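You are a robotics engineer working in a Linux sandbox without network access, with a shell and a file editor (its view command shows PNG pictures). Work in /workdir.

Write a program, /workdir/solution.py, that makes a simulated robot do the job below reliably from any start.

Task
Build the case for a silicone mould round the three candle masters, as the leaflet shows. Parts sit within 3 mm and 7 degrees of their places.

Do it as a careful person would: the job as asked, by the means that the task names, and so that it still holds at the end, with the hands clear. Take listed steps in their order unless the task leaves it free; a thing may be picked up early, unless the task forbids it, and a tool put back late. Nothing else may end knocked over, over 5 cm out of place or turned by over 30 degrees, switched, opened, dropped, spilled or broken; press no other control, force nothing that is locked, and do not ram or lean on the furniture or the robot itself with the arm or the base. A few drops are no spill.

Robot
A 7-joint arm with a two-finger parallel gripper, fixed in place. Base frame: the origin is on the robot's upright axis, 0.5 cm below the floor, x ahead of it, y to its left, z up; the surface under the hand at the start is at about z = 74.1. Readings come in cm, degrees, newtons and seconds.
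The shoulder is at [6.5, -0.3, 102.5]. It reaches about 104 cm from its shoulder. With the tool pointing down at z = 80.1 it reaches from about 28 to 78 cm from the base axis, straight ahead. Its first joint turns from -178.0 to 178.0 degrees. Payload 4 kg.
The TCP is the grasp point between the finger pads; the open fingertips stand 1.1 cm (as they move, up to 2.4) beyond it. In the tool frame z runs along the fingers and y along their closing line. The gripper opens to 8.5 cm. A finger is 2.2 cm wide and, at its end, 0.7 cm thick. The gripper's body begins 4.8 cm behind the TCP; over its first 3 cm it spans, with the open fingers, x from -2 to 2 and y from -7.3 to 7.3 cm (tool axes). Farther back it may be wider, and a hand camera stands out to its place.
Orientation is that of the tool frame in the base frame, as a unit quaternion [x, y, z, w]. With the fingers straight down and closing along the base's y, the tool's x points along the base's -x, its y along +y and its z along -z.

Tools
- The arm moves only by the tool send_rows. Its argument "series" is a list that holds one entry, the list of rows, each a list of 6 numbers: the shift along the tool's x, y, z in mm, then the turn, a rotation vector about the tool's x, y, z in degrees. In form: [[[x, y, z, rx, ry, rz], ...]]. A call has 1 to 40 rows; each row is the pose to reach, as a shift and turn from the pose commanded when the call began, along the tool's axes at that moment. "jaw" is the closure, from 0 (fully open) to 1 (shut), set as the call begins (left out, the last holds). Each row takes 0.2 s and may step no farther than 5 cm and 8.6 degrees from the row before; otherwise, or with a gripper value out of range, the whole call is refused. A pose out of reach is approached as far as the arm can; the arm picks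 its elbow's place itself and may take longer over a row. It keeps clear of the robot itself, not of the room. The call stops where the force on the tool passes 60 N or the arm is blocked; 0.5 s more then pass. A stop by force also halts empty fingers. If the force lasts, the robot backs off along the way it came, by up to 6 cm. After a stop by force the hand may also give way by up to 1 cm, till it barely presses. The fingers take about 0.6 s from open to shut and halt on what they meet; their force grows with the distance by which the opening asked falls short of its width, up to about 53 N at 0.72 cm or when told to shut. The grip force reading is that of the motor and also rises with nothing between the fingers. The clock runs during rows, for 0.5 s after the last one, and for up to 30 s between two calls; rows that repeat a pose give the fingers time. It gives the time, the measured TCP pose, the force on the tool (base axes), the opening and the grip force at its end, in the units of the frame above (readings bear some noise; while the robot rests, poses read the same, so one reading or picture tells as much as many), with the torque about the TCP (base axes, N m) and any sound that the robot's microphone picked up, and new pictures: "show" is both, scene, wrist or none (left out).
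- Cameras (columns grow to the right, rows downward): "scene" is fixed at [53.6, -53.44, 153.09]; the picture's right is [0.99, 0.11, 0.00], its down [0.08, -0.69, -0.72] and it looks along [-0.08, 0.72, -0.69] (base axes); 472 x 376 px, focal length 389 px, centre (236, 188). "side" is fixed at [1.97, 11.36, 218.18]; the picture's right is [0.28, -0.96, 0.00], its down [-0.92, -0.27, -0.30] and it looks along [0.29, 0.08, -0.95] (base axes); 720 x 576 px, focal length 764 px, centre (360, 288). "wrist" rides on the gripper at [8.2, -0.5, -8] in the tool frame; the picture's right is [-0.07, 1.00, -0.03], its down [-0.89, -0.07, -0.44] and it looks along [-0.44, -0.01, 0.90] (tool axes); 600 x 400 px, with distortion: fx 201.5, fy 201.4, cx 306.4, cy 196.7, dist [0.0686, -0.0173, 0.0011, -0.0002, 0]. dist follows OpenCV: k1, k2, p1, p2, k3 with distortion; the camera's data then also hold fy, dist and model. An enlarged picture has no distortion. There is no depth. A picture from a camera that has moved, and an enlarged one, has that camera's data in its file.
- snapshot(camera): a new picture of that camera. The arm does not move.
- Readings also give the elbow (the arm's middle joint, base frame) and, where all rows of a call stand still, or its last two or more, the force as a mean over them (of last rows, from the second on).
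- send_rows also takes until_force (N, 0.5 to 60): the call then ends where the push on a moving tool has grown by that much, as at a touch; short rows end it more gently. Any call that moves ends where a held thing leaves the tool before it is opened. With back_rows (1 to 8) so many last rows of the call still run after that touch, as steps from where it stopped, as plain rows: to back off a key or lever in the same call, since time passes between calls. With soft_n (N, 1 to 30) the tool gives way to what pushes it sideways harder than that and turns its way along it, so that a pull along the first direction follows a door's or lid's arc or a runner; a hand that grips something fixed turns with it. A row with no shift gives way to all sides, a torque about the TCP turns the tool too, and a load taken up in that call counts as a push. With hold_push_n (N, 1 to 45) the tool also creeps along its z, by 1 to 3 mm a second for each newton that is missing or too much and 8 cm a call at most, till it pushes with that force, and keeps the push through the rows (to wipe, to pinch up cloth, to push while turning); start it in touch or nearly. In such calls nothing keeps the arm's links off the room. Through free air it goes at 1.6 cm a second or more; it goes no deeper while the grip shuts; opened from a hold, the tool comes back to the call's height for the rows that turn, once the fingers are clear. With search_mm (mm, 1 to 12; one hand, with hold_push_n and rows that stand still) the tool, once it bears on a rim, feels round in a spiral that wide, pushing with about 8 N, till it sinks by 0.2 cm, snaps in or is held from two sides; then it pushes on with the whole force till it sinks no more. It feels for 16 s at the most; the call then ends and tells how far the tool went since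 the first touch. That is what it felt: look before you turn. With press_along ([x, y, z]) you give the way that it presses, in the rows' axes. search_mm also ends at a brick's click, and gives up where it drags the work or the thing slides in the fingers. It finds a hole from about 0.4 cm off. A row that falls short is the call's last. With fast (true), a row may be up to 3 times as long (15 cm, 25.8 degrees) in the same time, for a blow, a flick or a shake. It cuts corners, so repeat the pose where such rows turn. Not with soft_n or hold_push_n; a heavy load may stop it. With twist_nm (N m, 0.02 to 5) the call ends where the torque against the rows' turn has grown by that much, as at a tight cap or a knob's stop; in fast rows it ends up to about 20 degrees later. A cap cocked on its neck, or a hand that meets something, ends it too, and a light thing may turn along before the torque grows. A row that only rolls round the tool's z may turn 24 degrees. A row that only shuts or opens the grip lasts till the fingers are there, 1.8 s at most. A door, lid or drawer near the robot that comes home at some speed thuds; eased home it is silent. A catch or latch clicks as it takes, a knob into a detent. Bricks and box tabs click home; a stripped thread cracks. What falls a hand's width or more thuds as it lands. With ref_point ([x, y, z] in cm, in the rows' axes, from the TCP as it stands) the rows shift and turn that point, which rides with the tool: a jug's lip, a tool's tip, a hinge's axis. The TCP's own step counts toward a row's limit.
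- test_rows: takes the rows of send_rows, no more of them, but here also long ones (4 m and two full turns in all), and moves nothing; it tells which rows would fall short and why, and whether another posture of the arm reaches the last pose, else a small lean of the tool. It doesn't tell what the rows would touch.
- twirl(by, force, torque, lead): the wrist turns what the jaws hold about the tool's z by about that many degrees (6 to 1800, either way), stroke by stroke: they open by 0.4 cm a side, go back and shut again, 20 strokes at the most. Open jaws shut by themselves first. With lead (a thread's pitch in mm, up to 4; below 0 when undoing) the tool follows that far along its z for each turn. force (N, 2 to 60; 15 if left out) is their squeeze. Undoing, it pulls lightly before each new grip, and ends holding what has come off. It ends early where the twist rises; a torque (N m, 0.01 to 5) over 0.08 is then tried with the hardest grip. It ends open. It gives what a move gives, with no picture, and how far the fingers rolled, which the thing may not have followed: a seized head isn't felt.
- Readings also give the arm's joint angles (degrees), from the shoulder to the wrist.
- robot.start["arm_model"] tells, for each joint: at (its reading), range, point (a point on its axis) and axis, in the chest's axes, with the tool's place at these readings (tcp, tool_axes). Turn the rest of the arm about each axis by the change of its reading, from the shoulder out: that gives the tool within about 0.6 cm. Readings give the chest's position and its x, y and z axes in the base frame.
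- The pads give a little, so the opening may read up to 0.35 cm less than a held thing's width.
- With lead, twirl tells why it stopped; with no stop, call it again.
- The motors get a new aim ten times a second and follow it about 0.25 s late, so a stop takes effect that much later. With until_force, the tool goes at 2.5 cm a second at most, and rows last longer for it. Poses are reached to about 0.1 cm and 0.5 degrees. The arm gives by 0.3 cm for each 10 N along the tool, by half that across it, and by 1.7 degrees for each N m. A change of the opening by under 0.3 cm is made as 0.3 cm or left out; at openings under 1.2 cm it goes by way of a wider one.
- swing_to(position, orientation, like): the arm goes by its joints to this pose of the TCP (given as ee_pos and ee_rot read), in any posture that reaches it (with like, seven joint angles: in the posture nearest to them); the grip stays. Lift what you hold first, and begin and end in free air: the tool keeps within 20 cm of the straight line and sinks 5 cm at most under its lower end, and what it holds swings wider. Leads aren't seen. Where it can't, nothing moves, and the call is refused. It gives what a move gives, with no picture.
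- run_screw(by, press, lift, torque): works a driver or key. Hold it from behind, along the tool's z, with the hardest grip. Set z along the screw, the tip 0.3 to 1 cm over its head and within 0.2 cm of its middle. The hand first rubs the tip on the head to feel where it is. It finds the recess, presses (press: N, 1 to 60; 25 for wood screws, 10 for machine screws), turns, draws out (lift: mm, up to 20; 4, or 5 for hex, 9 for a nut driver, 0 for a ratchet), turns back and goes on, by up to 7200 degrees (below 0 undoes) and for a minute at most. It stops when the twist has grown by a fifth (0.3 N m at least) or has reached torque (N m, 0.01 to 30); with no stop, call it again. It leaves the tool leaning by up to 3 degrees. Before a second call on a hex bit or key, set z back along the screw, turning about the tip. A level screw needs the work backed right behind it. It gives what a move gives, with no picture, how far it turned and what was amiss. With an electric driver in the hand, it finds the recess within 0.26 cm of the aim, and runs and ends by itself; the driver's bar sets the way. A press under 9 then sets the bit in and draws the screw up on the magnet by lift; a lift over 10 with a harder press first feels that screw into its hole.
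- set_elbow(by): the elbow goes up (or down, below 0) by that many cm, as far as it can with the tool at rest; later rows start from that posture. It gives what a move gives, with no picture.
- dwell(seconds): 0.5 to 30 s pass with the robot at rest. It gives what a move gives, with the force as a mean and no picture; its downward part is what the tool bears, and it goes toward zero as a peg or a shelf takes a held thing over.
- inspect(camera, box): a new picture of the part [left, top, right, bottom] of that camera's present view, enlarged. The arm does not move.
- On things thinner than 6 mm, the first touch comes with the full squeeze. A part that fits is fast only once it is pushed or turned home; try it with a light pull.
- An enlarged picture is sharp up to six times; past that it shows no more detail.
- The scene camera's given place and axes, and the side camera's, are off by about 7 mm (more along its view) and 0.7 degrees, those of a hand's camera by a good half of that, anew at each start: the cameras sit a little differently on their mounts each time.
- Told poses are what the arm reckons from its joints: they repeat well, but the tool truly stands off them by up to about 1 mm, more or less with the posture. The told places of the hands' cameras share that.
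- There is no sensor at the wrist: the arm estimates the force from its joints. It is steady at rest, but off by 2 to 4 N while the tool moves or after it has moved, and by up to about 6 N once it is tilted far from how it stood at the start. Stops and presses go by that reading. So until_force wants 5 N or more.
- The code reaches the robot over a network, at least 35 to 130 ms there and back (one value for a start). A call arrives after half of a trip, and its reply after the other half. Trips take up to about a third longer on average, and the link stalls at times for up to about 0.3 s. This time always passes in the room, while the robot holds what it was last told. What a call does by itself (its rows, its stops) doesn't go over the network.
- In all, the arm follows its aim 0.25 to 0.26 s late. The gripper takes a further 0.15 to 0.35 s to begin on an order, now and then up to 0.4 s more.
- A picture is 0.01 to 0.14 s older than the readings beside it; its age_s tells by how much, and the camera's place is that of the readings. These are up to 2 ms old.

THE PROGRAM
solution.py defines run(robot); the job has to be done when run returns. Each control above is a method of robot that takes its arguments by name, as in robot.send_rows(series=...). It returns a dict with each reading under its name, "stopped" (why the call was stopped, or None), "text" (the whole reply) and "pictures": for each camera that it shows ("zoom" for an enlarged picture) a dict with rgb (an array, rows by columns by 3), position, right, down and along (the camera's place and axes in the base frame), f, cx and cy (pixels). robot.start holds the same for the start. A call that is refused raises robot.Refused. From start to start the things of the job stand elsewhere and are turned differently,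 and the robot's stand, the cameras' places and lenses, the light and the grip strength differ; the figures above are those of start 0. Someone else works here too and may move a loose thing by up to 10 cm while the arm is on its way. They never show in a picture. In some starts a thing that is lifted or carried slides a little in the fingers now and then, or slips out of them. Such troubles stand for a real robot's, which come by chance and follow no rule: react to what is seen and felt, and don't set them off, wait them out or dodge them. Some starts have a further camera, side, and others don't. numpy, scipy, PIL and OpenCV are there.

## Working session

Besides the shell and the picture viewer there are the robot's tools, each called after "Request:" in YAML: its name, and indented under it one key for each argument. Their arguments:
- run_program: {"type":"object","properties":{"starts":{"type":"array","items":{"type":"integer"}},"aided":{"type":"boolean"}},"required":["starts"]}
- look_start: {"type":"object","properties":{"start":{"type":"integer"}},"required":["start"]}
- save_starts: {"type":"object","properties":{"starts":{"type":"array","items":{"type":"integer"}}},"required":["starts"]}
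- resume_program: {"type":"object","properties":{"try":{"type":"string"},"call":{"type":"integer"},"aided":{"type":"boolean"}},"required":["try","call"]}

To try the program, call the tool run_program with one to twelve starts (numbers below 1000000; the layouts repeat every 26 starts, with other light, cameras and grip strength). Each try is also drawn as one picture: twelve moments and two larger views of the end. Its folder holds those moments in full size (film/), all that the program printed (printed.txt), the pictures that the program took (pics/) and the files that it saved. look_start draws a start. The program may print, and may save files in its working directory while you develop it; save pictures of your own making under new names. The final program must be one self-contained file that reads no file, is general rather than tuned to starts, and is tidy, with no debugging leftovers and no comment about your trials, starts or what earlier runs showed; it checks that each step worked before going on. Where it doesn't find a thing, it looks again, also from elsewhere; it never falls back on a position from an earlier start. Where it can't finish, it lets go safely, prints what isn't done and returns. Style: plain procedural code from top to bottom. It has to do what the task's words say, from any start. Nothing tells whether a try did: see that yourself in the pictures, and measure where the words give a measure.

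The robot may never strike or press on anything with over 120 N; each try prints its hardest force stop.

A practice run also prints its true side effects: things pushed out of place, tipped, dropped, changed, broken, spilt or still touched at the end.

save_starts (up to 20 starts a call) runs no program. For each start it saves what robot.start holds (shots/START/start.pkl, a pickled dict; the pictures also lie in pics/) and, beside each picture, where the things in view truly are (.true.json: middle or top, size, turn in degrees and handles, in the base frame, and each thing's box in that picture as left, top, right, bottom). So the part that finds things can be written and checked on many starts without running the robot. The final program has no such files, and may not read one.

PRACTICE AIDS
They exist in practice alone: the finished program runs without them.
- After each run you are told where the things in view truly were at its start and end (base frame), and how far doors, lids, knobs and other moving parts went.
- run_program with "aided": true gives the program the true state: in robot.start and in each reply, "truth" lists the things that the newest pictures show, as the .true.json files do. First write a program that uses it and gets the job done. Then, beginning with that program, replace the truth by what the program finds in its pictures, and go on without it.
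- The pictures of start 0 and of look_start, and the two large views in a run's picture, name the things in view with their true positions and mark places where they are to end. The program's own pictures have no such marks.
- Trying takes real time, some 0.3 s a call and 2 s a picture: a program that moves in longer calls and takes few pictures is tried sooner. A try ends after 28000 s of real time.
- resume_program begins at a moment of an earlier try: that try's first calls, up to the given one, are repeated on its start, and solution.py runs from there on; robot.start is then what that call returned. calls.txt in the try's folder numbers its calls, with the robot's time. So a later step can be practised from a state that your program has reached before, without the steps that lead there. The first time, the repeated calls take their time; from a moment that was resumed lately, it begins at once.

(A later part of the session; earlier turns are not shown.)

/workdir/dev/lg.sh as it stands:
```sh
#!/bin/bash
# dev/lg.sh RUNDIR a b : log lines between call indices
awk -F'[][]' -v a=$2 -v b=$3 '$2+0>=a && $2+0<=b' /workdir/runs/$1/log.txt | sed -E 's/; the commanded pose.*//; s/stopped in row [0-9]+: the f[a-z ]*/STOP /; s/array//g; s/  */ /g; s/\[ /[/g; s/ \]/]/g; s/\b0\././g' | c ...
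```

```bash
cd /workdir && cat src/10_head.py src/20_geometry.py src/30_motion.py src/40_pictures.py
```

```text
"""Builds the mould case: masters, corner posts, long panels, short panels, tie bars.

Parts are found by colour in the hand camera's pictures, and their poses are
measured by fitting solid models to the picture edges. Lengths are in cm, angles
in degrees and poses are 4 x 4 matrices. A part's origin is the middle of its foot.
"""
from itertools import chain, product
from types import SimpleNamespace

import cv2
import numpy as np
from numpy.linalg import inv, norm
from scipy import ndimage
from scipy.spatial import ConvexHull, KDTree
from scipy.spatial.transform import Rotation

MASTERS = ("bubble", "fluted", "stepped")
PANELS = ("long", "short")
BASES = ("plate", "block")
COUNTS = {"bubble": 1, "fluted": 1, "stepped": 1, "post": 4, "tie": 2, "long": 2, "short": 2}
NAMES = {"bubble": "bubble master", "fluted": "fluted master", "stepped": "stepped master",
         "post": "corner post", "long": "long panel", "short": "short panel", "tie": "tie bar"}

# Proportions of the kit. Its scale across and its scale upright are measured.
PLATE_TOP, PEG_TOP, SOCKET_FLOOR = 1.6, 2.4, 0.8
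POST_SHOULDER, POST_TOP = 7.48, 8.5
PEG_PITCH, POST_X, POST_Y = 6.0, 10.0, 4.75
SLOT_FLOOR, SLOT_Y, BLOCK_TOP = 0.57, 2.2, 2.0
# Where a master is held if its plinth is out of reach: place across, half width, lowest height.
HEADS = {"bubble": (-0.64, 2.07, 3.2), "fluted": (0, 1.88, 3.0), "stepped": (0, 0.92, 3.7)}

# The arm's links, and the longest stretch from shoulder to wrist that is used.
UPPER_ARM, FOREARM, HAND_LENGTH, STRETCH = 42.08, 31.43, 30.95, 72.9
ELBOW_ASIDE = np.array([-0.5, 0, -1, 0, 0.6, 0, -0.3])
FULL_GAP, PULL_GAP = 8.53, 6.0
HOVER = 0.8
FINGERS_DOWN = np.diag([1.0, -1.0, -1.0, 1.0])


# ---------------------------------------------------------------- poses

def frame(shift=(0, 0, 0), turn=(0, 0, 0)):
    pose = np.eye(4)
    pose[:3, :3] = cv2.Rodrigues(np.radians(np.array(turn, float)))[0]
    pose[:3, 3] = shift
    return pose


def upright(place, yaw):
    return frame(place, (0, 0, yaw))


def hand_pose(place, yaw, tilt=0.0, lean=0.0):
    """Fingers down with the camera towards yaw, then turned about the tool's y and x."""
    return upright(place, yaw) @ FINGERS_DOWN @ frame(turn=(0, tilt, 0)) @ frame(turn=(lean, 0, 0))


def raised(pose, by):
    return frame((0, 0, by)) @ pose


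def moved(pose, points):
    return np.asarray(points, float) @ pose[:3, :3].T + pose[:3, 3]


def turn_of(pose):
    return Rotation.from_matrix(pose[:3, :3]).as_rotvec(degrees=True)


def heading(vector):
    return np.degrees(np.arctan2(vector[1], vector[0]))


def direction(yaw):
    return np.array([np.cos(np.radians(yaw)), np.sin(np.radians(yaw)), 0.0])


def between(first, last, share):
    step = inv(first) @ last
    return first @ frame(step[:3, 3] * share, turn_of(step) * share)


def beyond(bounds, points):
    """How far points lie outside a convex outline, seen from above."""
    return (points[..., :2] @ bounds[:, :2].T + bounds[:, 2]).max(-1)


# ---------------------------------------------------------------- shapes

def cuboid(xs, ys, zs):
    return np.array(list(product(xs, ys, zs)), float)


def brick(half_x, half_y, low, high):
    return cuboid((-half_x, half_x), (-half_y, half_y), (low, high))


def lathed(rings, x=0.0, y=0.0, sides=16):
    return np.array([radius * direction(360 * k / sides) + (x, y, z)
                     for radius, z in rings for k in range(sides)])


def surface_points(corners, spacing):
    """Points over the faces of a block whose corners are ordered as by cuboid."""
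    edges = corners[[4, 2, 1]] - corners[0]
    shares = np.array(list(product(*[np.linspace(0, 1, int(norm(edge) / spacing) + 2) for edge in edges])))
    return corners[0] + shares[((shares == 0) | (shares == 1)).any(1)] @ edges


def outside_by(shape, points):
    """How far points lie outside a shape."""
    heights = points @ shape.faces[:, :3].T + shape.faces[:, 3]
    return np.maximum.reduceat(heights, shape.first_face, axis=1).min(1)


def make_shape(solids, spacing, per_edge=1):
    """A union of convex solids: their faces, points along their edges, their box and points over their skin."""
    faces, first_face, rows = [], [], []
    for corners in solids:
        hull = ConvexHull(corners)
        planes = hull.equations
        first_face.append(len(faces))
        faces.extend(np.unique(planes.round(6) + 0.0, axis=0))
        for i, k in product(range(len(planes)), range(3)):
            j = hull.neighbors[i, k]
            if j > i and planes[i, :3] @ planes[j, :3] < 0.9999:
                a, b = corners[np.delete(hull.simplices[i], k)]
                count = max(per_edge, round(norm(b - a) / spacing))
                rows += [[a + (b - a) * (n + 0.5) / count, (b - a) / count, planes[i, :3], planes[j, :3]]
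                         for n in range(count)]
    points, steps, left, right = np.array(rows).transpose(1, 0, 2)
    corners = np.vstack(solids)
    low, high = corners.min(0) * (1, 1, 0), corners.max(0)
    shape = SimpleNamespace(faces=np.array(faces), first_face=first_face, points=points, steps=steps,
                            left=left, right=right, low=low, high=high, box=cuboid(*zip(low, high)))
    flat = surface_points(cuboid(*zip(corners.min(0), high)), max(0.5, spacing))
    outermost = points[np.argsort(-norm(points - (low + high) / 2, axis=1))]
    thinned = np.unique(outermost // 0.6, axis=0, return_index=True)[1]
    shape.skin = np.vstack([flat[outside_by(shape, flat) < 0.12], outermost[thinned]])
    return shape


def make_shapes():
    plinth = brick(2.1, 2.1, 0, 1.1)
    ball = [(0.8 * np.cos(a), 0.77 * np.sin(a)) for a in np.radians(range(-75, 76, 30))]
    balls = [lathed([(r, z + level) for r, z in ball], x, y, 12)
             for x, y, level in product((-1.275, 0, 1.275), (-1.275, 0, 1.275), (1.8, 3.07, 4.34))
             if x or y or level > 4]
    flute = np.vstack([brick(1.88, 0.1, 0.9, 5.0), brick(1.6, 0.34, 0.9, 5.0)])
    flutes = [moved(upright((0, 0, 0), yaw), flute) for yaw in range(0, 180, 30)]
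    steps = [brick(half, half, top - 1.5, top) for half, top in ((1.72, 2.4), (1.32, 3.7), (0.92, 5.0))]
    rib = np.vstack([cuboid((0.25, 1), (0.25, 1), (0, 6.95)), cuboid((0.4, 0.88), (0.4, 0.88), [POST_SHOULDER])])
    ribs = [rib * (i, j, 1) for i, j in product((-1, 1), (-1, 1))]
    pin = lathed([(0.5, 7.0), (0.5, 8.15), (0.33, POST_TOP - 0.05)])
    return {
        "plate": make_shape([brick(12.5, 6.75, PLATE_TOP - 0.09, PLATE_TOP - 0.06)], 0.25),
        "bubble": make_shape([plinth] + balls, 0.2),
        "fluted": make_shape([plinth, lathed([(1.69, 0.9), (1.69, 5.0)], sides=12)] + flutes, 0.2),
        "stepped": make_shape([plinth] + steps, 0.2),
        "post": make_shape(ribs + [brick(0.5, 0.5, 0, 7.0), pin], 0.15),
        "long": make_shape([brick(9.45, 0.2, 0, 6.37)], 0.2, per_edge=8),
        "short": make_shape([brick(4.2, 0.2, 0, 6.37)], 0.15, per_edge=8),
        "tie": make_shape([brick(6.0, 1.0, 0.03, 1.55)], 0.2),
        "block": make_shape([brick(10.5, 4.0, 0, BLOCK_TOP - 0.06)], 0.4),
        "leaflet": make_shape([brick(20, 0.1, 0, 28.5)], 0.8),
    }


def fingertip(gap):
    """How far the fingertips stand beyond the TCP at this opening."""
    return np.sqrt(5.75 ** 2 - (gap / 2 - 0.55) ** 2) - 3.3


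def hand_boxes(gap):
    """Low and high corners of the boxes that enclose the hand, in the tool frame."""
    tip, y = fingertip(gap), gap / 2
    finger = np.array([[(-1.1, y, tip - 1.2), (1.1, y + 0.85, tip)],
                       [(-1.1, y, tip - 3.8), (1.1, y + 1.45, tip - 1.2)],
                       [(-2.0, y, tip - 6.2), (2.0, y + 3.2, tip - 3.8)],
                       [(-2.0, 0.0, -10.0), (2.0, max(y + 3.2, 6.5), min(tip - 6.2, -4.8))]])
    other = np.sort(finger * (1, -1, 1), axis=1)
    body = np.array([[(-3.8, -4.4, -12.0), (3.8, 4.4, -6.2)],
                     [(-4.7, -4.7, -25.0), (4.7, 4.7, -10.0)],
                     [(-6.0, -6.0, -36.0), (6.0, 6.0, -25.0)],
                     [(-6.6, -2.5, -13.0), (-3.0, 2.5, -5.8)],
                     [(4.0, -2.6, -14.0), (11.5, 2.6, -6.7)],
                     [(4.0, -4.8, -19.0), (10.0, 4.8, -12.0)]])
    return np.concatenate([finger, other, body])


# ---------------------------------------------------------------- reach and clearance

def posture(w, pose, stretch=STRETCH):
    """Joint angles that give this tool pose with the elbow up, or None."""
    wrist = pose[:3, 3] - HAND_LENGTH * pose[:3, 2] - w.shoulder
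    span = norm(wrist)
    if not 30 < span <= stretch or norm(wrist[:2]) < 22:
        return None
    bend = np.arccos((span ** 2 - UPPER_ARM ** 2 - FOREARM ** 2) / (2 * UPPER_ARM * FOREARM))
    slope = (np.arctan2(norm(wrist[:2]), wrist[2])
             - np.arctan2(FOREARM * np.sin(bend), UPPER_ARM + FOREARM * np.cos(bend)))
    slope, bend = np.degrees([slope, bend])
    rest = frame(turn=(0, -slope - bend, 0)) @ frame(turn=(0, 0, -heading(wrist))) @ pose
    twist = -heading(rest[:2, 2])
    nod = np.degrees(np.arccos(np.clip(rest[2, 2], -1, 1)))
    roll = heading(rest[2, :2])
    if abs(twist) > 100:
        twist, nod, roll = twist % 360 - 180, -nod, roll % 360 - 180
    if abs(nod) > 112 or abs(roll) > 170:
        return None
    return np.array([heading(wrist), slope, 0.0, bend, twist, nod, roll])


def pose_at(w, joints):
    pose = frame(w.shoulder)
    lengths = (0, 0, 0, UPPER_ARM, FOREARM, 0, HAND_LENGTH)
    axes = np.array([(0, 0, 1), (0, 1, 0), (0, 0, -1), (0, 1, 0), (0, 0, -1), (0, 1, 0), (0, 0, -1)])
    for length, axis, angle in zip(lengths, axes, joints):
        pose = pose @ frame((0, 0, length), axis * angle)
    return pose @ frame(turn=(0, 0, 180))


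def bearing(w, place):
    return heading(np.asarray(place)[:2] - w.shoulder[:2])


def drawn_in(w, pose, by):
    """The pose, shifted towards the robot."""
    return frame(-by * direction(bearing(w, pose[:3, 3]))) @ pose


def within_reach(w, pose, stretch=STRETCH - 0.5):
    """The pose, drawn towards the robot as far as the arm's length demands."""
    wrist = pose[:3, 3] - HAND_LENGTH * pose[:3, 2] - w.shoulder
    excess = norm(wrist[:2]) - np.sqrt(max(stretch ** 2 - wrist[2] ** 2, 1.0))
    return frame(-max(excess + 0.01, 0) * direction(heading(wrist))) @ pose


def solid_pose(w, thing):
    """Takes a thing's model coordinates to the base frame."""
    return thing.pose if thing.kind == "leaflet" else thing.pose @ w.scale


def skin(w, thing):
    """Points spread over a thing's surface, in the base frame."""
    return moved(solid_pose(w, thing), w.shapes[thing.kind].skin)


def obstacles(w, *except_for):
    clouds = [skin(w, t) for t in w.things if t is not w.held and not any(t is e for e in except_for)]
    return np.vstack(clouds + [np.zeros((0, 3))])


def box_clearance(boxes, points):
    """Least distance from the boxes to the points, up to 3 cm."""
    for axis, low, high in zip(range(3), boxes[:, 0].min(0) - 3, boxes[:, 1].max(0) + 3):
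        points = points[(points[:, axis] > low) & (points[:, axis] < high)]
    squares = sum(np.maximum(low[:, None] - values, values - high[:, None]).clip(0) ** 2
                  for values, low, high in zip(points.T, boxes[:, 0].T, boxes[:, 1].T))
    return np.sqrt(squares.min(initial=9.0))


def plane_clearance(boxes, pose, plane):
    """How far each box stands on the free side of a plane."""
    local = plane @ pose
    return (boxes * local[:3]).min(1).sum(1) + local[3]


def load_of(w, pose, gap):
    """The boxes of the hand and of what it holds, each with their pose."""
    load = [(hand_boxes(gap), pose)]
    if w.held is not None:
        shape = w.shapes[w.held.kind]
        load.append((moved(w.scale, [shape.low, shape.high])[None], pose @ w.grip.pose))
    return load


def clearance_of(w, boxes, pose, cloud):
    """Least distance from the boxes at this pose to the wall and the cloud, up to 3 cm."""
    return min(box_clearance(boxes, moved(inv(pose), cloud)), plane_clearance(boxes, pose, w.wall).min())


def load_clearance(w, pose, cloud):
    return min(clearance_of(w, boxes, at, cloud) for boxes, at in load_of(w, pose, w.gap))


def off_wall(w, pose):
    """The pose, shifted till the open hand and what it holds are well clear of the wall."""
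    room = min(plane_clearance(boxes, at, w.wall).min() for boxes, at in load_of(w, pose, FULL_GAP))
    return frame(max(4 - room, 0) * w.wall[:3]) @ pose


# ---------------------------------------------------------------- moving

def note(w, reply):
    """Keeps the readings of a reply."""
    w.reply = reply
    w.tool = frame(reply["ee_pos"], Rotation.from_quat(reply["ee_rot"]).as_rotvec(degrees=True))
    w.gap = reply["finger_gap"]
    if w.held is not None:
        w.held.pose = w.tool @ w.grip.pose


def glide(w, goals, speed=12.0, rest=0, **options):
    """Moves in straight lines through the goals, at cm a second. False if it was stopped."""
    rows, last = [], w.aim
    for goal in goals:
        step = inv(last) @ goal
        count = int(max(norm(step[:3, 3]) / (0.2 * speed), norm(turn_of(step)) / 6.0)) + 1
        for k in range(1, count + 1):
            row = inv(w.aim) @ between(last, goal, k / count)
            rows.append(np.r_[10 * row[:3, 3], turn_of(row)].round(4).tolist())
        last = goal
    rows += rows[-1:] * rest
    if len(rows) > 40:
        halves = [goals[:-1], goals[-1:]] if len(goals) > 1 else [[between(w.aim, last, 0.5)], goals]
        return glide(w, halves[0], speed, **options) and glide(w, halves[1], speed, rest, **options)
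    note(w, w.robot.send_rows(series=[rows], **options))
    w.aim = w.tool if w.reply["stopped"] else last
    return not w.reply["stopped"]


def set_gap(w, gap):
    """Sets the opening and waits for the fingers."""
    glide(w, [w.aim], rest=5, jaw=float(np.clip(1 - gap / FULL_GAP, 0, 1)))


def swing(w, goal):
    """Goes by the joints to a pose in free air, with the elbow aside if need be. False if it did not get there."""
    joints, here = posture(w, goal), np.array(w.reply["joint angles"])
    if joints is None:
        return False
    for swivel in (0, 15, 35):
        try:
            note(w, w.robot.swing_to(position=goal[:3, 3].tolist(), like=(joints + swivel * ELBOW_ASIDE).tolist(),
                                     orientation=Rotation.from_matrix(goal[:3, :3]).as_quat().tolist()))
        except w.robot.Refused:
            if np.abs(joints - here).max() > 100:
                return swing(w, pose_at(w, (here + joints) / 2)) and swing(w, goal)
            continue
        w.aim = w.tool if w.reply["stopped"] else goal
        return not w.reply["stopped"]
    return False


def route_clearance(w, route, cloud):
    """Least clearance on a way by the joints through these poses; below zero if there is no such way."""
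    stops = [np.array(w.reply["joint angles"])] + [posture(w, pose) for pose in route]
    if any(joints is None for joints in stops):
        return -1.0
    least = 3.0
    for first, last in zip(stops, stops[1:]):
        way = [pose_at(w, q) for q in np.linspace(first, last, int(np.abs(last - first).max() / 2.5) + 3)]
        if norm((way[0] + way[-1])[:3, 3] / 2 - pose_at(w, (first + last) / 2)[:3, 3]) > 17:
            return -1.0
        least = min(least, *[load_clearance(w, pose, cloud) for pose in way[1:]])
    return least


def travel(w, goal):
    """Swings as near to the goal as wall and wrist allow, by a way round where the direct one comes near something."""
    goals = [drawn_in(w, off_wall(w, goal), by) for by in (0, 2, 4, 7)]
    goals = [pose for pose in goals if posture(w, pose) is not None]
    if not goals:
        return False
    cloud, goal = obstacles(w), goals[0]
    middle = pose_at(w, (w.reply["joint angles"] + posture(w, goal)) / 2)
    routes = [[goal]]
    for up, inward in ((1, 0), (4, 0), (4, 10), (8, 0), (10, 12)):
        detour = [within_reach(w, raised(drawn_in(w, pose, inward), up)) for pose in (w.aim, middle, goal)]
        routes += [[detour[1], goal], detour + [goal]]
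    best, most = None, 0.3
    for route in routes:
        clearance = route_clearance(w, route, cloud)
        if clearance > most:
            best, most = route, clearance
        if most > 2.0:
            break
    return best is not None and all(swing(w, pose) for pose in best)


# ---------------------------------------------------------------- pictures

def told_pose(shot):
    """A camera's pose as the robot tells it."""
    axes = np.column_stack([shot["right"], shot["down"], shot["along"]])
    return frame(shot["position"], Rotation.from_matrix(axes).as_rotvec(degrees=True))


def eye(w, picture):
    """A picture's camera pose, with the measured error of its mount taken out."""
    return picture.told @ w.mount_error[picture.camera]


def pixels(picture, points):
    """Pixels of points given in the camera's frame."""
    return points[..., :2] / np.maximum(points[..., 2:], 0.1) * picture.f + picture.centre


def sample(image, spots, outside=0.0):
    """Values of an image at an array of pixels."""
    flat = np.clip(spots.reshape(-1, 2), -5, 5000).astype(np.float32)
    grid = np.resize(flat, (len(flat) // 1000 + 1, 1000, 2)) if len(flat) else np.zeros((1, 1, 2), np.float32)
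    values = cv2.remap(image, grid, None, cv2.INTER_LINEAR, borderValue=(outside,) * 4)
    return values.reshape(-1, *image.shape[2:])[:len(flat)].reshape(spots.shape[:-1] + image.shape[2:])


def behind_box(low, high, origin, points):
    """Which points a box hides from the origin."""
    rays = points - origin + 1e-9
    a, b = (low - origin) / rays, (high - origin) / rays
    enter, leave = np.minimum(a, b).max(-1), np.maximum(a, b).min(-1)
    return (enter < leave) & (leave > 0) & (enter < 1 - 0.15 / norm(rays, axis=-1))


def behind_hand(picture, points):
    """Which points, given in the camera's frame, the hand hides."""
    origin, points = picture.in_tool[:3, 3], moved(picture.in_tool, points)
    return np.any([behind_box(low, high, origin, points) for low, high in picture.hand], 0)


def make_picture(w, camera, shot):
    """A picture with its camera, and with the mask of what the hand leaves free."""
    picture = SimpleNamespace(camera=camera, told=told_pose(shot), f=shot["f"], maps={},
                              centre=np.array([shot["cx"], shot["cy"]]) - 0.5,
                              rgb=cv2.GaussianBlur(shot["rgb"].astype(np.float32), (0, 0), 0.8))
    if camera == "wrist":
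        w.tool = picture.told @ inv(w.mount)
    margin = 0.1 if camera in w.calibrated else 0.7
    picture.tool, picture.in_tool = w.tool, inv(w.tool) @ eye(w, picture)
    picture.hand = hand_boxes(w.gap)[:9 if camera == "wrist" else None] + [[-margin], [margin]]
    height, width = picture.rgb.shape[:2]
    spots = np.stack(np.meshgrid(np.linspace(1.5, width - 2.5, width // 4),
                                 np.linspace(1.5, height - 2.5, height // 4)), -1)
    hidden = behind_hand(picture, 300 * np.dstack([(spots - picture.centre) / picture.f, np.ones(spots.shape[:2])]))
    picture.inside = np.pad(np.ones((height - 8, width - 8), np.float32), 4)
    picture.free = picture.inside * (cv2.resize(hidden.astype(np.float32), (width, height)) < 0.2)
    return picture


def take_picture(w, points=None, margin=1.5, camera="wrist"):
    """An enlarged picture of these points, or of the hand camera's wide view."""
    lens = w.robot.start["pictures"][camera]
    size = np.array(lens["rgb"].shape[1::-1], float)
    low, high = np.array([0.13, 0.0]) * size, np.array([0.87, 0.74]) * size
    if points is not None:
        pose = (w.tool @ w.mount if camera == "wrist" else told_pose(lens)) @ w.mount_error[camera]
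        seen = moved(inv(pose), points)
        depth = np.maximum(seen[:, 2:], 2.0)
        low, high = [((seen[:, :2] + side) / depth * lens["f"] + (lens["cx"], lens["cy"])).clip(0, size)
                     for side in (-margin, margin)]
        low, high = low.min(0), high.max(0)
        half = size / 2 * np.clip(((high - low) / size).max(), 1 / 6, 1)
        middle = np.clip((low + high) / 2, half, size - half)
        low, high = middle - half, middle + half
    reply = w.robot.inspect(camera=camera, box=np.r_[low, high].round().astype(int).tolist())
    return make_picture(w, camera, reply["pictures"]["zoom"])


def view_pose(w, target, yaw, height, tilt=0.0, lean=0.0, aside=0.0):
    """A tool pose whose camera, so high over the target, has it in clear view of the fingers."""
    slant = np.degrees(np.arctan2(-w.mount[0, 2], w.mount[2, 2])) / 2 - 3 - tilt
    camera = (target + (0, 0, height) + height * np.tan(np.radians(slant)) * direction(yaw)
              + aside * direction(yaw + 90))
    pose = hand_pose((0, 0, 0), yaw, tilt, lean)
    return within_reach(w, frame(camera - (pose @ w.mount)[:3, 3]) @ pose)
```

```bash
cd /workdir && cat src/50_fit.py src/68_review.py src/90_run.py; cat dev/t14.py; cat dev/t16.py
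```

```text
# ---------------------------------------------------------------- fitting models to edges

def rays_hit(shape, origin, rays):
    """Which rays from the origin meet the shape."""
    slope = rays @ shape.faces[:, :3].T + 1e-12
    reach = -(shape.faces[:, :3] @ origin + shape.faces[:, 3]) / slope
    enter = np.maximum.reduceat(np.where(slope < 0, reach, -np.inf), shape.first_face, axis=1)
    leave = np.minimum.reduceat(np.where(slope > 0, reach, np.inf), shape.first_face, axis=1)
    return (enter < leave).any(1)


def unhidden(w, picture, points, others):
    """Which points, given in the base frame, are in the picture and behind neither the hand nor the others."""
    ahead = moved(inv(eye(w, picture)), points)
    seen = (sample(picture.inside, pixels(picture, ahead)) > 0.9) & ~behind_hand(picture, ahead)
    for thing in others:
        if thing.kind != "leaflet":
            back = inv(picture.tool @ w.grip.pose @ w.scale if thing is w.held else solid_pose(w, thing))
            shape = w.shapes[thing.kind]
            seen &= ~behind_box(shape.low, shape.high, moved(back, eye(w, picture)[:3, 3]), moved(back, points))
    return seen


def outline(shape, picture, to_camera):
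    """Model points on the shape's outline, their pixels, and the outward normals there."""
    back = inv(to_camera)
    sight = back[:3, 3] - shape.points
    rim = np.flatnonzero(((sight * shape.left).sum(1) > 0) != ((sight * shape.right).sum(1) > 0))
    points = shape.points[rim]
    seen = moved(to_camera, points)
    spots = pixels(picture, seen)
    along = pixels(picture, moved(to_camera, points + 0.1 * shape.steps[rim])) - spots
    outward = pixels(picture, moved(to_camera, points + 0.01 * (shape.left + shape.right)[rim])) - spots
    normals = along[:, ::-1] * (1, -1) / (norm(along, axis=1, keepdims=True) + 1e-12)
    normals *= np.sign((normals * outward).sum(1, keepdims=True))
    beside = np.c_[(spots + 2 * normals - picture.centre) / picture.f, np.ones(len(spots))]
    keep = (seen[:, 2] > 1) & ~rays_hit(shape, back[:3, 3], beside @ back[:3, :3].T)
    return points[keep], spots[keep], normals[keep]


def find_edges(w, picture, kind, spots, normals, reach):
    """For each outline pixel, the offset along its normal to the likeliest edge; NaN if there is none."""
    offsets = np.arange(-reach - 1, reach + 1.1, 0.5)
    lines = spots[:, None] + offsets[:, None] * normals[:, None]
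    along = (normals[:, ::-1] * (1, -1))[:, None]
    profile = sum(sample(picture.rgb, lines + k * along) for k in (-1.5, 0, 1.5)) / 3
    strength = norm(np.diff(np.sqrt(profile), axis=1)[:, 1:] + np.diff(np.sqrt(profile), axis=1)[:, :-1], axis=2)
    before, here, after = strength[:, :-2], strength[:, 1:-1], strength[:, 2:]
    lines, offsets = lines[:, 2:-2], offsets[2:-2]
    suits = likeness(w, picture, kind)
    contrast = sample(suits, lines - 2.5 * normals[:, None]) - sample(suits, lines + 2.5 * normals[:, None])
    peaks = (here >= before) & (here >= after) & (here > 0.13) & (sample(picture.inside, lines) > 0.9)
    merit = peaks * np.sqrt(here) * (0.5 + contrast.clip(-0.3)) * np.exp(-0.5 * (offsets / reach) ** 2)
    pick = np.arange(len(spots)), merit.argmax(1)
    curve = np.minimum(before[pick] - 2 * here[pick] + after[pick], -1e-6)
    found = offsets[pick[1]] + 0.25 * np.clip((before[pick] - after[pick]) / curve, -1, 1)
    return np.where(merit[pick] > 0, found, np.nan)


def fit(w, sights, place, spread, reaches=(8, 5, 3, 3)):
    """Fits parameters, which start at zero with the given spread, to the edges in pictures.

    A sight is a kind, a picture and the things that may be in the way. place(parameters) gives,
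    for each sight, the matrix from the model to the camera. The result holds the parameters,
    their remaining spread and, for each sight, how many outline points are in view and how many
    of them lie on an edge.
    """
    spread = np.asarray(spread, float)
    values = np.zeros(len(spread))
    for reach in reaches:
        matches, in_view = [], []
        for (kind, picture, others), to_camera in zip(sights, place(values)):
            points, spots, normals = outline(w.shapes[kind], picture, to_camera)
            keep = unhidden(w, picture, moved(eye(w, picture) @ to_camera, points), others)
            points, spots, normals = points[keep], spots[keep], normals[keep]
            offsets = find_edges(w, picture, kind, spots, normals, reach)
            keep = np.isfinite(offsets)
            matches.append((picture, points[keep], (spots + offsets[:, None] * normals)[keep], normals[keep]))
            in_view.append(len(points))

        def misses(trial):
            return [((pixels(picture, moved(to_camera, points)) - edges) * normals).sum(1)
                    for (picture, points, edges, normals), to_camera in zip(matches, place(trial))]

        miss = np.concatenate(misses(values))
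        slopes = np.column_stack([(np.concatenate(misses(values + step)) - miss) * 1000
                                  for step in np.diag(spread / 1000)])
        change = np.zeros(len(spread))
        for width in np.geomspace(reach / 2, max(0.5, reach / 8), 8):
            weights = 0.25 / (1 + ((miss + slopes @ change) / width) ** 2) ** 2
            normal = slopes.T @ (weights[:, None] * slopes) + np.eye(len(spread))
            change = -np.linalg.solve(normal, slopes.T @ (weights * miss) + values / spread)
        values = values + change * spread
    on_edge = np.array([(np.abs(miss) < min(1.0 + 0.0012 * match[0].f, 2.0)).sum()
                        for miss, match in zip(misses(values), matches)])
    return SimpleNamespace(values=values, spread=np.sqrt(np.diag(inv(normal))) * spread, in_view=np.array(in_view),
                           on_edge=on_edge, share=on_edge.sum() / max(sum(in_view), 20))


def fit_pose(w, kind, pose, pictures, others, spread, reaches=(8, 5, 3, 3)):
    """Refines a pose by a shift and a turn along its own axes. The result also holds the pose.

    Views never quite agree, so each has a little play, unless it is the hand camera's only one.
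    """
    views = [inv(eye(w, picture)) @ pose for picture in pictures]
    play = [0.06 if picture.camera == "scene" or len(pictures) > 2 else 0.001 for picture in pictures]

    def place(v):
        change = frame(v[:3], v[3:6]) @ w.scale
        return [frame((x, y, 0)) @ view @ change for view, (x, y) in zip(views, v[6:].reshape(-1, 2))]

    result = fit(w, [(kind, picture, others) for picture in pictures], place,
                 np.r_[spread, np.repeat(play, 2)], reaches)
    result.pose = pose @ frame(result.values[:3], result.values[3:6])
    return result


# ---------------------------------------------------------------- looking again

def look_at(w, thing, margin=2.0):
    """Enlarged pictures of a thing from the calibrated cameras."""
    return [take_picture(w, corners_of(w, thing), margin, camera) for camera in w.calibrated]


def look_round(w, middle, half):
    """Pictures of a part of the table from several sides."""
    region, pictures = middle + lathed([(half, 0), (half, 5)]), []
    for yaw, tilt, lean, aside in ((-90, -22, 0, 0), (-90, 10, 22, 12), (-90, 0, -8, -17), (-50, 35, 0, 0)):
        if travel(w, view_pose(w, middle, bearing(w, middle) + yaw, 32, tilt, lean, aside)):
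            pictures.append(take_picture(w, region, 0))
    return pictures + [take_picture(w, region, 0, w.calibrated[-1])]


def riders(w, thing):
    """The parts that stand on the plate or in a block."""
    return [part for part in things_of(w, *COUNTS) if thing.kind in BASES and part is not w.held
            and within(w, thing, moved(part.pose, centre_of(w, part.kind)), (0, 0, 12))]


def set_pose(w, thing, pose):
    """Gives a thing a new pose, and takes along what stands on it.

    A part within 3 mm and 7 degrees of a seat sits in it. The seat then holds it, till it is seen well off it.
    """
    for part in riders(w, thing):
        part.pose = pose @ inv(thing.pose) @ part.pose
    centre, former = centre_of(w, thing.kind), thing.seat
    thing.pose, thing.lost, thing.seat = pose, False, None
    for seat, turn in product([seat for seat in w.seats if seat.kind == thing.kind], turns_of(w, thing.kind)):
        error = inv(pose_of(seat) @ turn) @ pose
        most_shift, most_turn = ((1, 1, 0.5), (14, 14, 30)) if seat is former else (0.3, 7)
        if norm((moved(error, centre) - centre) / most_shift) < 1 and norm(turn_of(error) / most_turn) < 1:
            thing.pose, thing.seat = pose_of(seat) @ turn, seat


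def credibility(w, kind, result, pictures, others):
    """How much a fit is to be believed, from 0 to 1, by edges and colour; 0 if it floats or cuts into a part."""
    surface = moved(result.pose @ w.scale, w.shapes[kind].skin)
    height = surface[:, 2].min() - w.plate.pose[2, 3]
    gaps = np.array([outside_by(w.shapes[t.kind], moved(inv(solid_pose(w, t)), surface)) for t in others])
    cuts = (gaps[[t.kind in COUNTS for t in others]] < -0.3).sum()
    if overlaps(w, kind, result.pose, others) or cuts > 2 or height < -0.5 or min(height, gaps.min()) > 1:
        return 0.0
    core = (3 * surface + surface.mean(0)) / 4
    colours = [sample(likeness(w, p, kind), pixels(p, moved(inv(eye(w, p)), core)))[unhidden(w, p, core, others)]
               for p in pictures]
    colour = 1.0 if kind in BASES else np.concatenate(colours + [[0]]).mean()
    return result.on_edge.sum() / (result.in_view.sum() + 50) * ramp(colour, 0.15, 0.35)


def landmarks(w, thing):
    """The other things whose places are sure, whatever has become of this one."""
    return [other for other in all_but(w, thing, *riders(w, thing)) if not other.lost]


def shown_in(w, thing, pictures):
    """False if the pictures show the place of a thing without it."""
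    result = fit_pose(w, thing.kind, thing.pose, pictures, all_but(w, thing), (0.2, 0.2, 0.2, 2, 2, 2), (14, 9, 6, 4))
    LOG('still', thing.kind, result.values[:6], result.on_edge, result.in_view)
    return result.share > 0.45 or result.in_view.sum() < 25 * len(pictures)


def confirm(w, thing, pictures):
    """Measures a resting thing anew. False, and the thing counts as lost, if it is not about where it was.

    A seated part is doubted less readily, and not at all while a tie bar closes it in.
    """
    play = [(0.5, 0.002), (0.5, 0.002), (0.002, 3)] if thing.kind in BASES else [(0.5, 0.4), (0.5, 0.4), (0.05, 5)]
    spread = (np.abs(thing.pose[:3, :3]).T @ play).T.ravel()
    spread[3] += 3 * (thing.kind in PANELS)
    result = fit_pose(w, thing.kind, thing.pose, pictures, all_but(w, thing), spread, (6, 4, 3))
    seated = in_place(thing)
    closed_in = seated and thing.kind != "tie" and any(in_place(tie) for tie in things_of(w, "tie"))
    if result.share < (0.65 if seated else 0.8):
        wider = fit_pose(w, thing.kind, thing.pose, pictures, all_but(w, thing), spread, (20, 14, 9, 6, 4))
        result = wider if wider.share > result.share + 0.07 else result
    LOG('confirm', thing.kind, result.values[:6], result.on_edge, result.in_view)
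    belief = credibility(w, thing.kind, result, pictures, landmarks(w, thing)) if thing.lost else result.share
    if belief > (0.45 if thing.kind in BASES else 0.5 if seated else 0.6):
        set_pose(w, thing, result.pose)
    elif result.in_view.sum() > (80 if seated else 40) and not closed_in:
        thing.lost = True
    return not thing.lost


def sightings(w, thing, pictures, middle, half, others):
    """Fits of a lost thing near the middle: resting on the table or at a block, then lying in any way."""
    kind, guesses = thing.kind, []
    if kind in PANELS:
        for block in things_of(w, "block"):
            shifts = product((0, -3, 3), (-SLOT_Y, SLOT_Y), (SLOT_FLOOR, BLOCK_TOP))
            if norm(block.pose[:3, 3] - middle) < half:
                guesses.append([block.pose @ frame(moved(w.scale, shift)) for shift in shifts])
        flat = frame((0, 0, size_of(w, kind)[1] / 2), (90, 0, 0)) @ frame(-centre_of(w, kind))
        poses = [pose for pose in propose(w, kind, pictures, middle, half, flat) if not overlaps(w, kind, pose, others)]
        guesses += [[pose @ inv(flat) @ upright((0, 0, 0), yaw) @ flat for yaw in (0, 90)] for pose in poses[:4]]
    else:
        group = [(member.kind, inv(thing.pose) @ member.pose) for member in [thing] + riders(w, thing)]
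        poses = [pose for pose in propose(w, kind, pictures, middle, half) if not overlaps(w, kind, pose, others)]
        for pose in poses[:6]:
            yield [recognise(w, group, pose, pictures, others)]
    for poses in chain(guesses, [] if kind in BASES else tumbled_poses(w, kind, pictures, middle, half, others)):
        yield [fit_pose(w, kind, pose, pictures, others, (1, 1, 1, 15, 15, 15), (16, 11, 8, 5, 3)) for pose in poses]


def pin_misses(w, pose, pictures, others):
    """How many pictures show black or the table where a post at this pose would have its steel pin."""
    pin, body = lathed([(0.3, 7.8), (0.3, 8.1)]), lathed([(0.7, 2), (0.7, 4), (0.7, 6)])
    misses = 0.0
    for picture in pictures:
        to_camera = inv(eye(w, picture)) @ pose @ w.scale
        seen = unhidden(w, picture, moved(pose @ w.scale, pin), others)
        seen &= ~behind_box((-1, -1, 0), (1, 1, POST_SHOULDER), inv(to_camera)[:3, 3], pin)
        if seen.sum() > 6:
            spots, dark = [pixels(picture, moved(to_camera, points)) for points in (pin[seen], body)]
            shine = sample(picture.rgb, spots).mean() / (np.median(sample(picture.rgb, dark)) + 0.1)
            misses += max(ramp(shine, 1.9, 1.2), sample(likeness(w, picture, "table"), spots).mean())
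    return misses


def search(w, thing, pictures, middle, half):
    """Gives a lost thing the pose at which the pictures show it, if they do."""
    others, pose, most = landmarks(w, thing), None, 0.69
    for results in sightings(w, thing, pictures, middle, half, others):
        for result in results:
            belief = credibility(w, thing.kind, result, pictures, others) if result.share > most else 0
            if belief > most:
                pose, most = result.pose, belief
        if most > 0.8:
            break
    LOG('search', thing.kind, most, pose is not None and (moved(pose, centre_of(w, thing.kind)), pose[2, :3]))
    if pose is None:
        return
    if thing.kind == "post" and pose[2, 2] < 0.7:
        end_for_end = pose @ frame(moved(w.scale, (0, 0, POST_SHOULDER)), (180, 0, 0))
        LOG('ends', [pin_misses(w, end, pictures, others) for end in (pose, end_for_end)])
        pose = min(pose, end_for_end, key=lambda end: round(pin_misses(w, end, pictures, others)))
    if thing.kind == "plate" and pose[:3, 0] @ thing.pose[:3, 0] < 0:
        pose = pose @ upright((0, 0, 0), 180)
    set_pose(w, thing, pose)


def review(w, place, half=17.0):
    """Looks at a place from several sides, and finds again what is no longer where it was."""
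    middle = np.r_[place[:2], w.plate.pose[2, 3]]
    pictures = look_round(w, middle, half)
    for kinds in (BASES, COUNTS):
        things = [thing for thing in things_of(w, *kinds) if thing is not w.held]
        for thing in things:
            distance = norm(thing.pose[:2, 3] - middle[:2])
            if distance < half or (distance < half + 10 and not shown_in(w, thing, pictures)):
                confirm(w, thing, pictures)
        for thing in things:
            if thing.lost:
                search(w, thing, pictures, middle, half + 7)


def seek(w, thing):
    """Looks for a lost thing round the place where it was last known, then all over. False if it is not seen."""
    last = thing.pose[:3, 3]
    places = [last + away * direction(bearing(w, last) + yaw)
              for away, yaw in ((0, 0), (24, 90), (24, -90), (18, 180), (18, 0))]
    for place in places + [w.shoulder + 58 * direction(w.ahead + side) for side in (-45, -22, 0, 22, 45)]:
        if thing.lost:
            review(w, place, 24.0)
    return not thing.lost


def make_world(robot):
    """All that the program knows of the robot and the table."""
    start = robot.start
    w = SimpleNamespace(robot=robot, shapes=make_shapes(), things=[], seats=[], held=None, grip=None,
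                        scale=np.eye(4), mount_error={"wrist": np.eye(4), "scene": np.eye(4)}, calibrated=[],
                        wall=np.array([0, 0, 0, 100.0]), brink=None, failed_holds=[])
    note(w, start)
    w.aim = w.home = w.tool
    w.mount = inv(w.tool) @ told_pose(start["pictures"]["wrist"])
    first, second = start["arm_model"]["point"][:2]
    w.shoulder = start["chest position"] + np.r_[first[:2], second[2]] @ np.array(start["chest axes"])
    return w


def prepare(w):
    """Finds the things, calibrates the cameras and reads the leaflet. Gives the name of what it misses, or None."""
    if not find_plate(w):
        return "plate"
    survey(w)
    if w.brink is None:
        return "table's edge"
    order = read_leaflet(w) if things_of(w, "leaflet") else None
    if order is None:
        return "leaflet's view from above"
    calibrate_scene_camera(w)
    w.seats = make_seats(w, order)
    w.table_bounds = ConvexHull(obstacles(w)[:, :2]).equations
    w.easy_grips = {kind: [grip for grip in grips(w, kind) if grip.cost < 6] for kind in COUNTS}
    for kind in unknown_parts(w):
        if not seek(w, add_thing(w, kind, raised(w.plate.pose, -50), lost=True)):
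            return NAMES[kind]
    LOG(order, w.calibrated, np.diag(w.scale), dump(w, 'w0.pkl'))
    return None


def run(robot):
    w = make_world(robot)
    try:
        missing = prepare(w)
        if missing is None:
            build(w)
        else:
            print("Nothing is built. Not found:", missing)
    except (robot.Refused, ValueError) as problem:
        print("The work is broken off:", problem)
    withdraw(w)
    undone = [NAMES[kind] for kind, count in COUNTS.items() if sum(map(in_place, things_of(w, kind))) < count]
    print("Not in place: " + ", ".join(undone) if undone else "The case is built.")
# overlays of the believed held part (before the measurement) on the measure_grip pictures: t14.py RUN n n ...
from lib import *
def state(d,n,cache={}):
    if d not in cache: cache.clear(); cache[d]=load(d),pickle.load(open('runs/%s/holds.pkl'%d,'rb')),pickle.load(open('runs/%s/w.pkl'%d,'rb'))
    (w,pic,out,log),H,_=cache[d]; import copy
    i,st,err=copy.deepcopy([h for h in H if h[0]+2==n][0]); w.things,w.held,w.grip=st; w.plate=things_of(w,'plate')[0]
    P=[pic(j) for j in range(len(out)) if out[j][0] in(i,i+1)]; w.tool=P[0].tool; P[1].tool=w.tool
    return w,P,err
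if __name__=='__main__':
    ims=[]
    for n in map(int,sys.argv[2:]):
        w,P,err=state(sys.argv[1],n); P[1].told=err@P[1].told; w.held.pose=w.tool@w.grip.pose
        for p in P:
            im=np.ascontiguousarray(p.raw[:,:,::-1]); pts,sp,nr=outline(w.shapes[w.held.kind],p,inv(eye(w,p))@solid_pose(w,w.held)); k=unhidden(w,p,moved(solid_pose(w,w.held),pts),all_but(w,w.held))
            for q in sp[k]: cv2.circle(im,tuple(np.round(q).astype(int).tolist()),1,(0,255,0),-1)
            ims.append(cv2.resize(im,(int(im.shape[1]*300/im.shape[0]),300),interpolation=cv2.INTER_AREA))
    mont([np.hstack(ims[i:i+2]) for i in range(0,len(ims),2)],'pics/m1.png',2)
# held parts: error of in-hand estimates against truth, for several settings of PLAY
from t14 import *
import lib,copy
def truth_of(log,n,part):
    T=[t for i in (n-2,n-1) for t in log[i][2].get('truth') or [] if kind_of(t)==part.kind]
    c=moved(part.pose,centre_of(W,part.kind)); T=[t for t in T if norm(t['centre']-c)<3]
    return T[0] if T else None
rows=[]; PL=eval(sys.argv[2])
for d in sorted(sum([glob.glob('runs/%s*'%r) for r in sys.argv[3:]],[])):
    d=d[5:]
    try: H=pickle.load(open('runs/%s/holds.pkl'%d,'rb'))
    except Exception: continue
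    log=pickle.load(open('runs/%s/log.pkl'%d,'rb'))[1]
    for n in [h[0]+2 for h in H][:36]:
        w,P,err=state(d,n); W=w; part=w.held; part.pose=w.tool@w.grip.pose; t=truth_of(log,n,part)
        if t is None: continue
        c=centre_of(w,part.kind); ray=moved(part.pose,c)-P[1].told[:3,3]; face=abs(ray@part.pose[:3,1])/norm(ray)
        def e(pose):
            pose=inv(err)@pose; v=pose[:3,:3].T@(moved(pose,c)-t['centre']); return [*v,np.degrees(np.arccos(min(1,abs(pose[2,2]))))-min(t['tilt'],180-t['tilt'])]
        out=[e(part.pose)]; g=w.grip.pose; told=P[1].told
        lib.LOG=lambda *a:0; Q=list(P); lib.look_at=lambda *a:Q
        for pl in PL:
            lib.PLAY=pl; P[1].told=told; w.grip.pose=g; part.pose=w.tool@g; measure_grip(w,err); out.append(e(part.pose))
        rows.append((d,n,part.kind,not np.allclose(err,np.eye(4)),face,np.array(out)))
pickle.dump(rows,open(sys.argv[1],'wb')); print(len(rows))
```

```bash
cd /workdir && dev/lg.sh 034_start280 175 215; grep -h " hold " runs/03[024]_start*/log.txt | wc -l
```

```text
[179] confirm post [.02 -.04 .02 .04 -.13 -.04] [132 111] [159 115]
[179] == post 282.4 cost 2 pick [. .] put [. .] x0.0 w2.0 r57 -> seat
[182] confirm post [-.04 .01 . .07 -.11 -.75] [182 196] [193 199]
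[185] still post [-.05 .05 .02 -.19 -.07 -.26] [155] [171]
[189] hold SLID [.17 -.02 .68] [.02 5.16 -.21] [91 4] [122 8] 
[192] base [.01 . .01 -.02] [169] [169]
[194] hold SLID [-.17 -.03 -.4] [-.31 3.17 -.1] [96 0] [133 0] 
[196] base [.01 . -.01 -.] [174] [174]
[198] hold SLID [-.24 -.01 -.64] [-.04 3.08 .15] [122 0] [147 4] 
[200] base [.02 -.02 . .01] [185] [185]
[202] hold [-. -. -.] [-.02 .03 .04] [120 0] [148 0] 
[204] down STOP [.05 .01 .07] [-1.0, .8, 1.5] 2.04
[206] still post [.02 -.05 -.02 -.27 -.03 .32] [84 0] [121 0]
[211] confirm post [-.03 .01 -.01 .3 .15 .52] [114 21] [174 73]
[211] REVIEW [50.98 26.21 66.2]
1187
```

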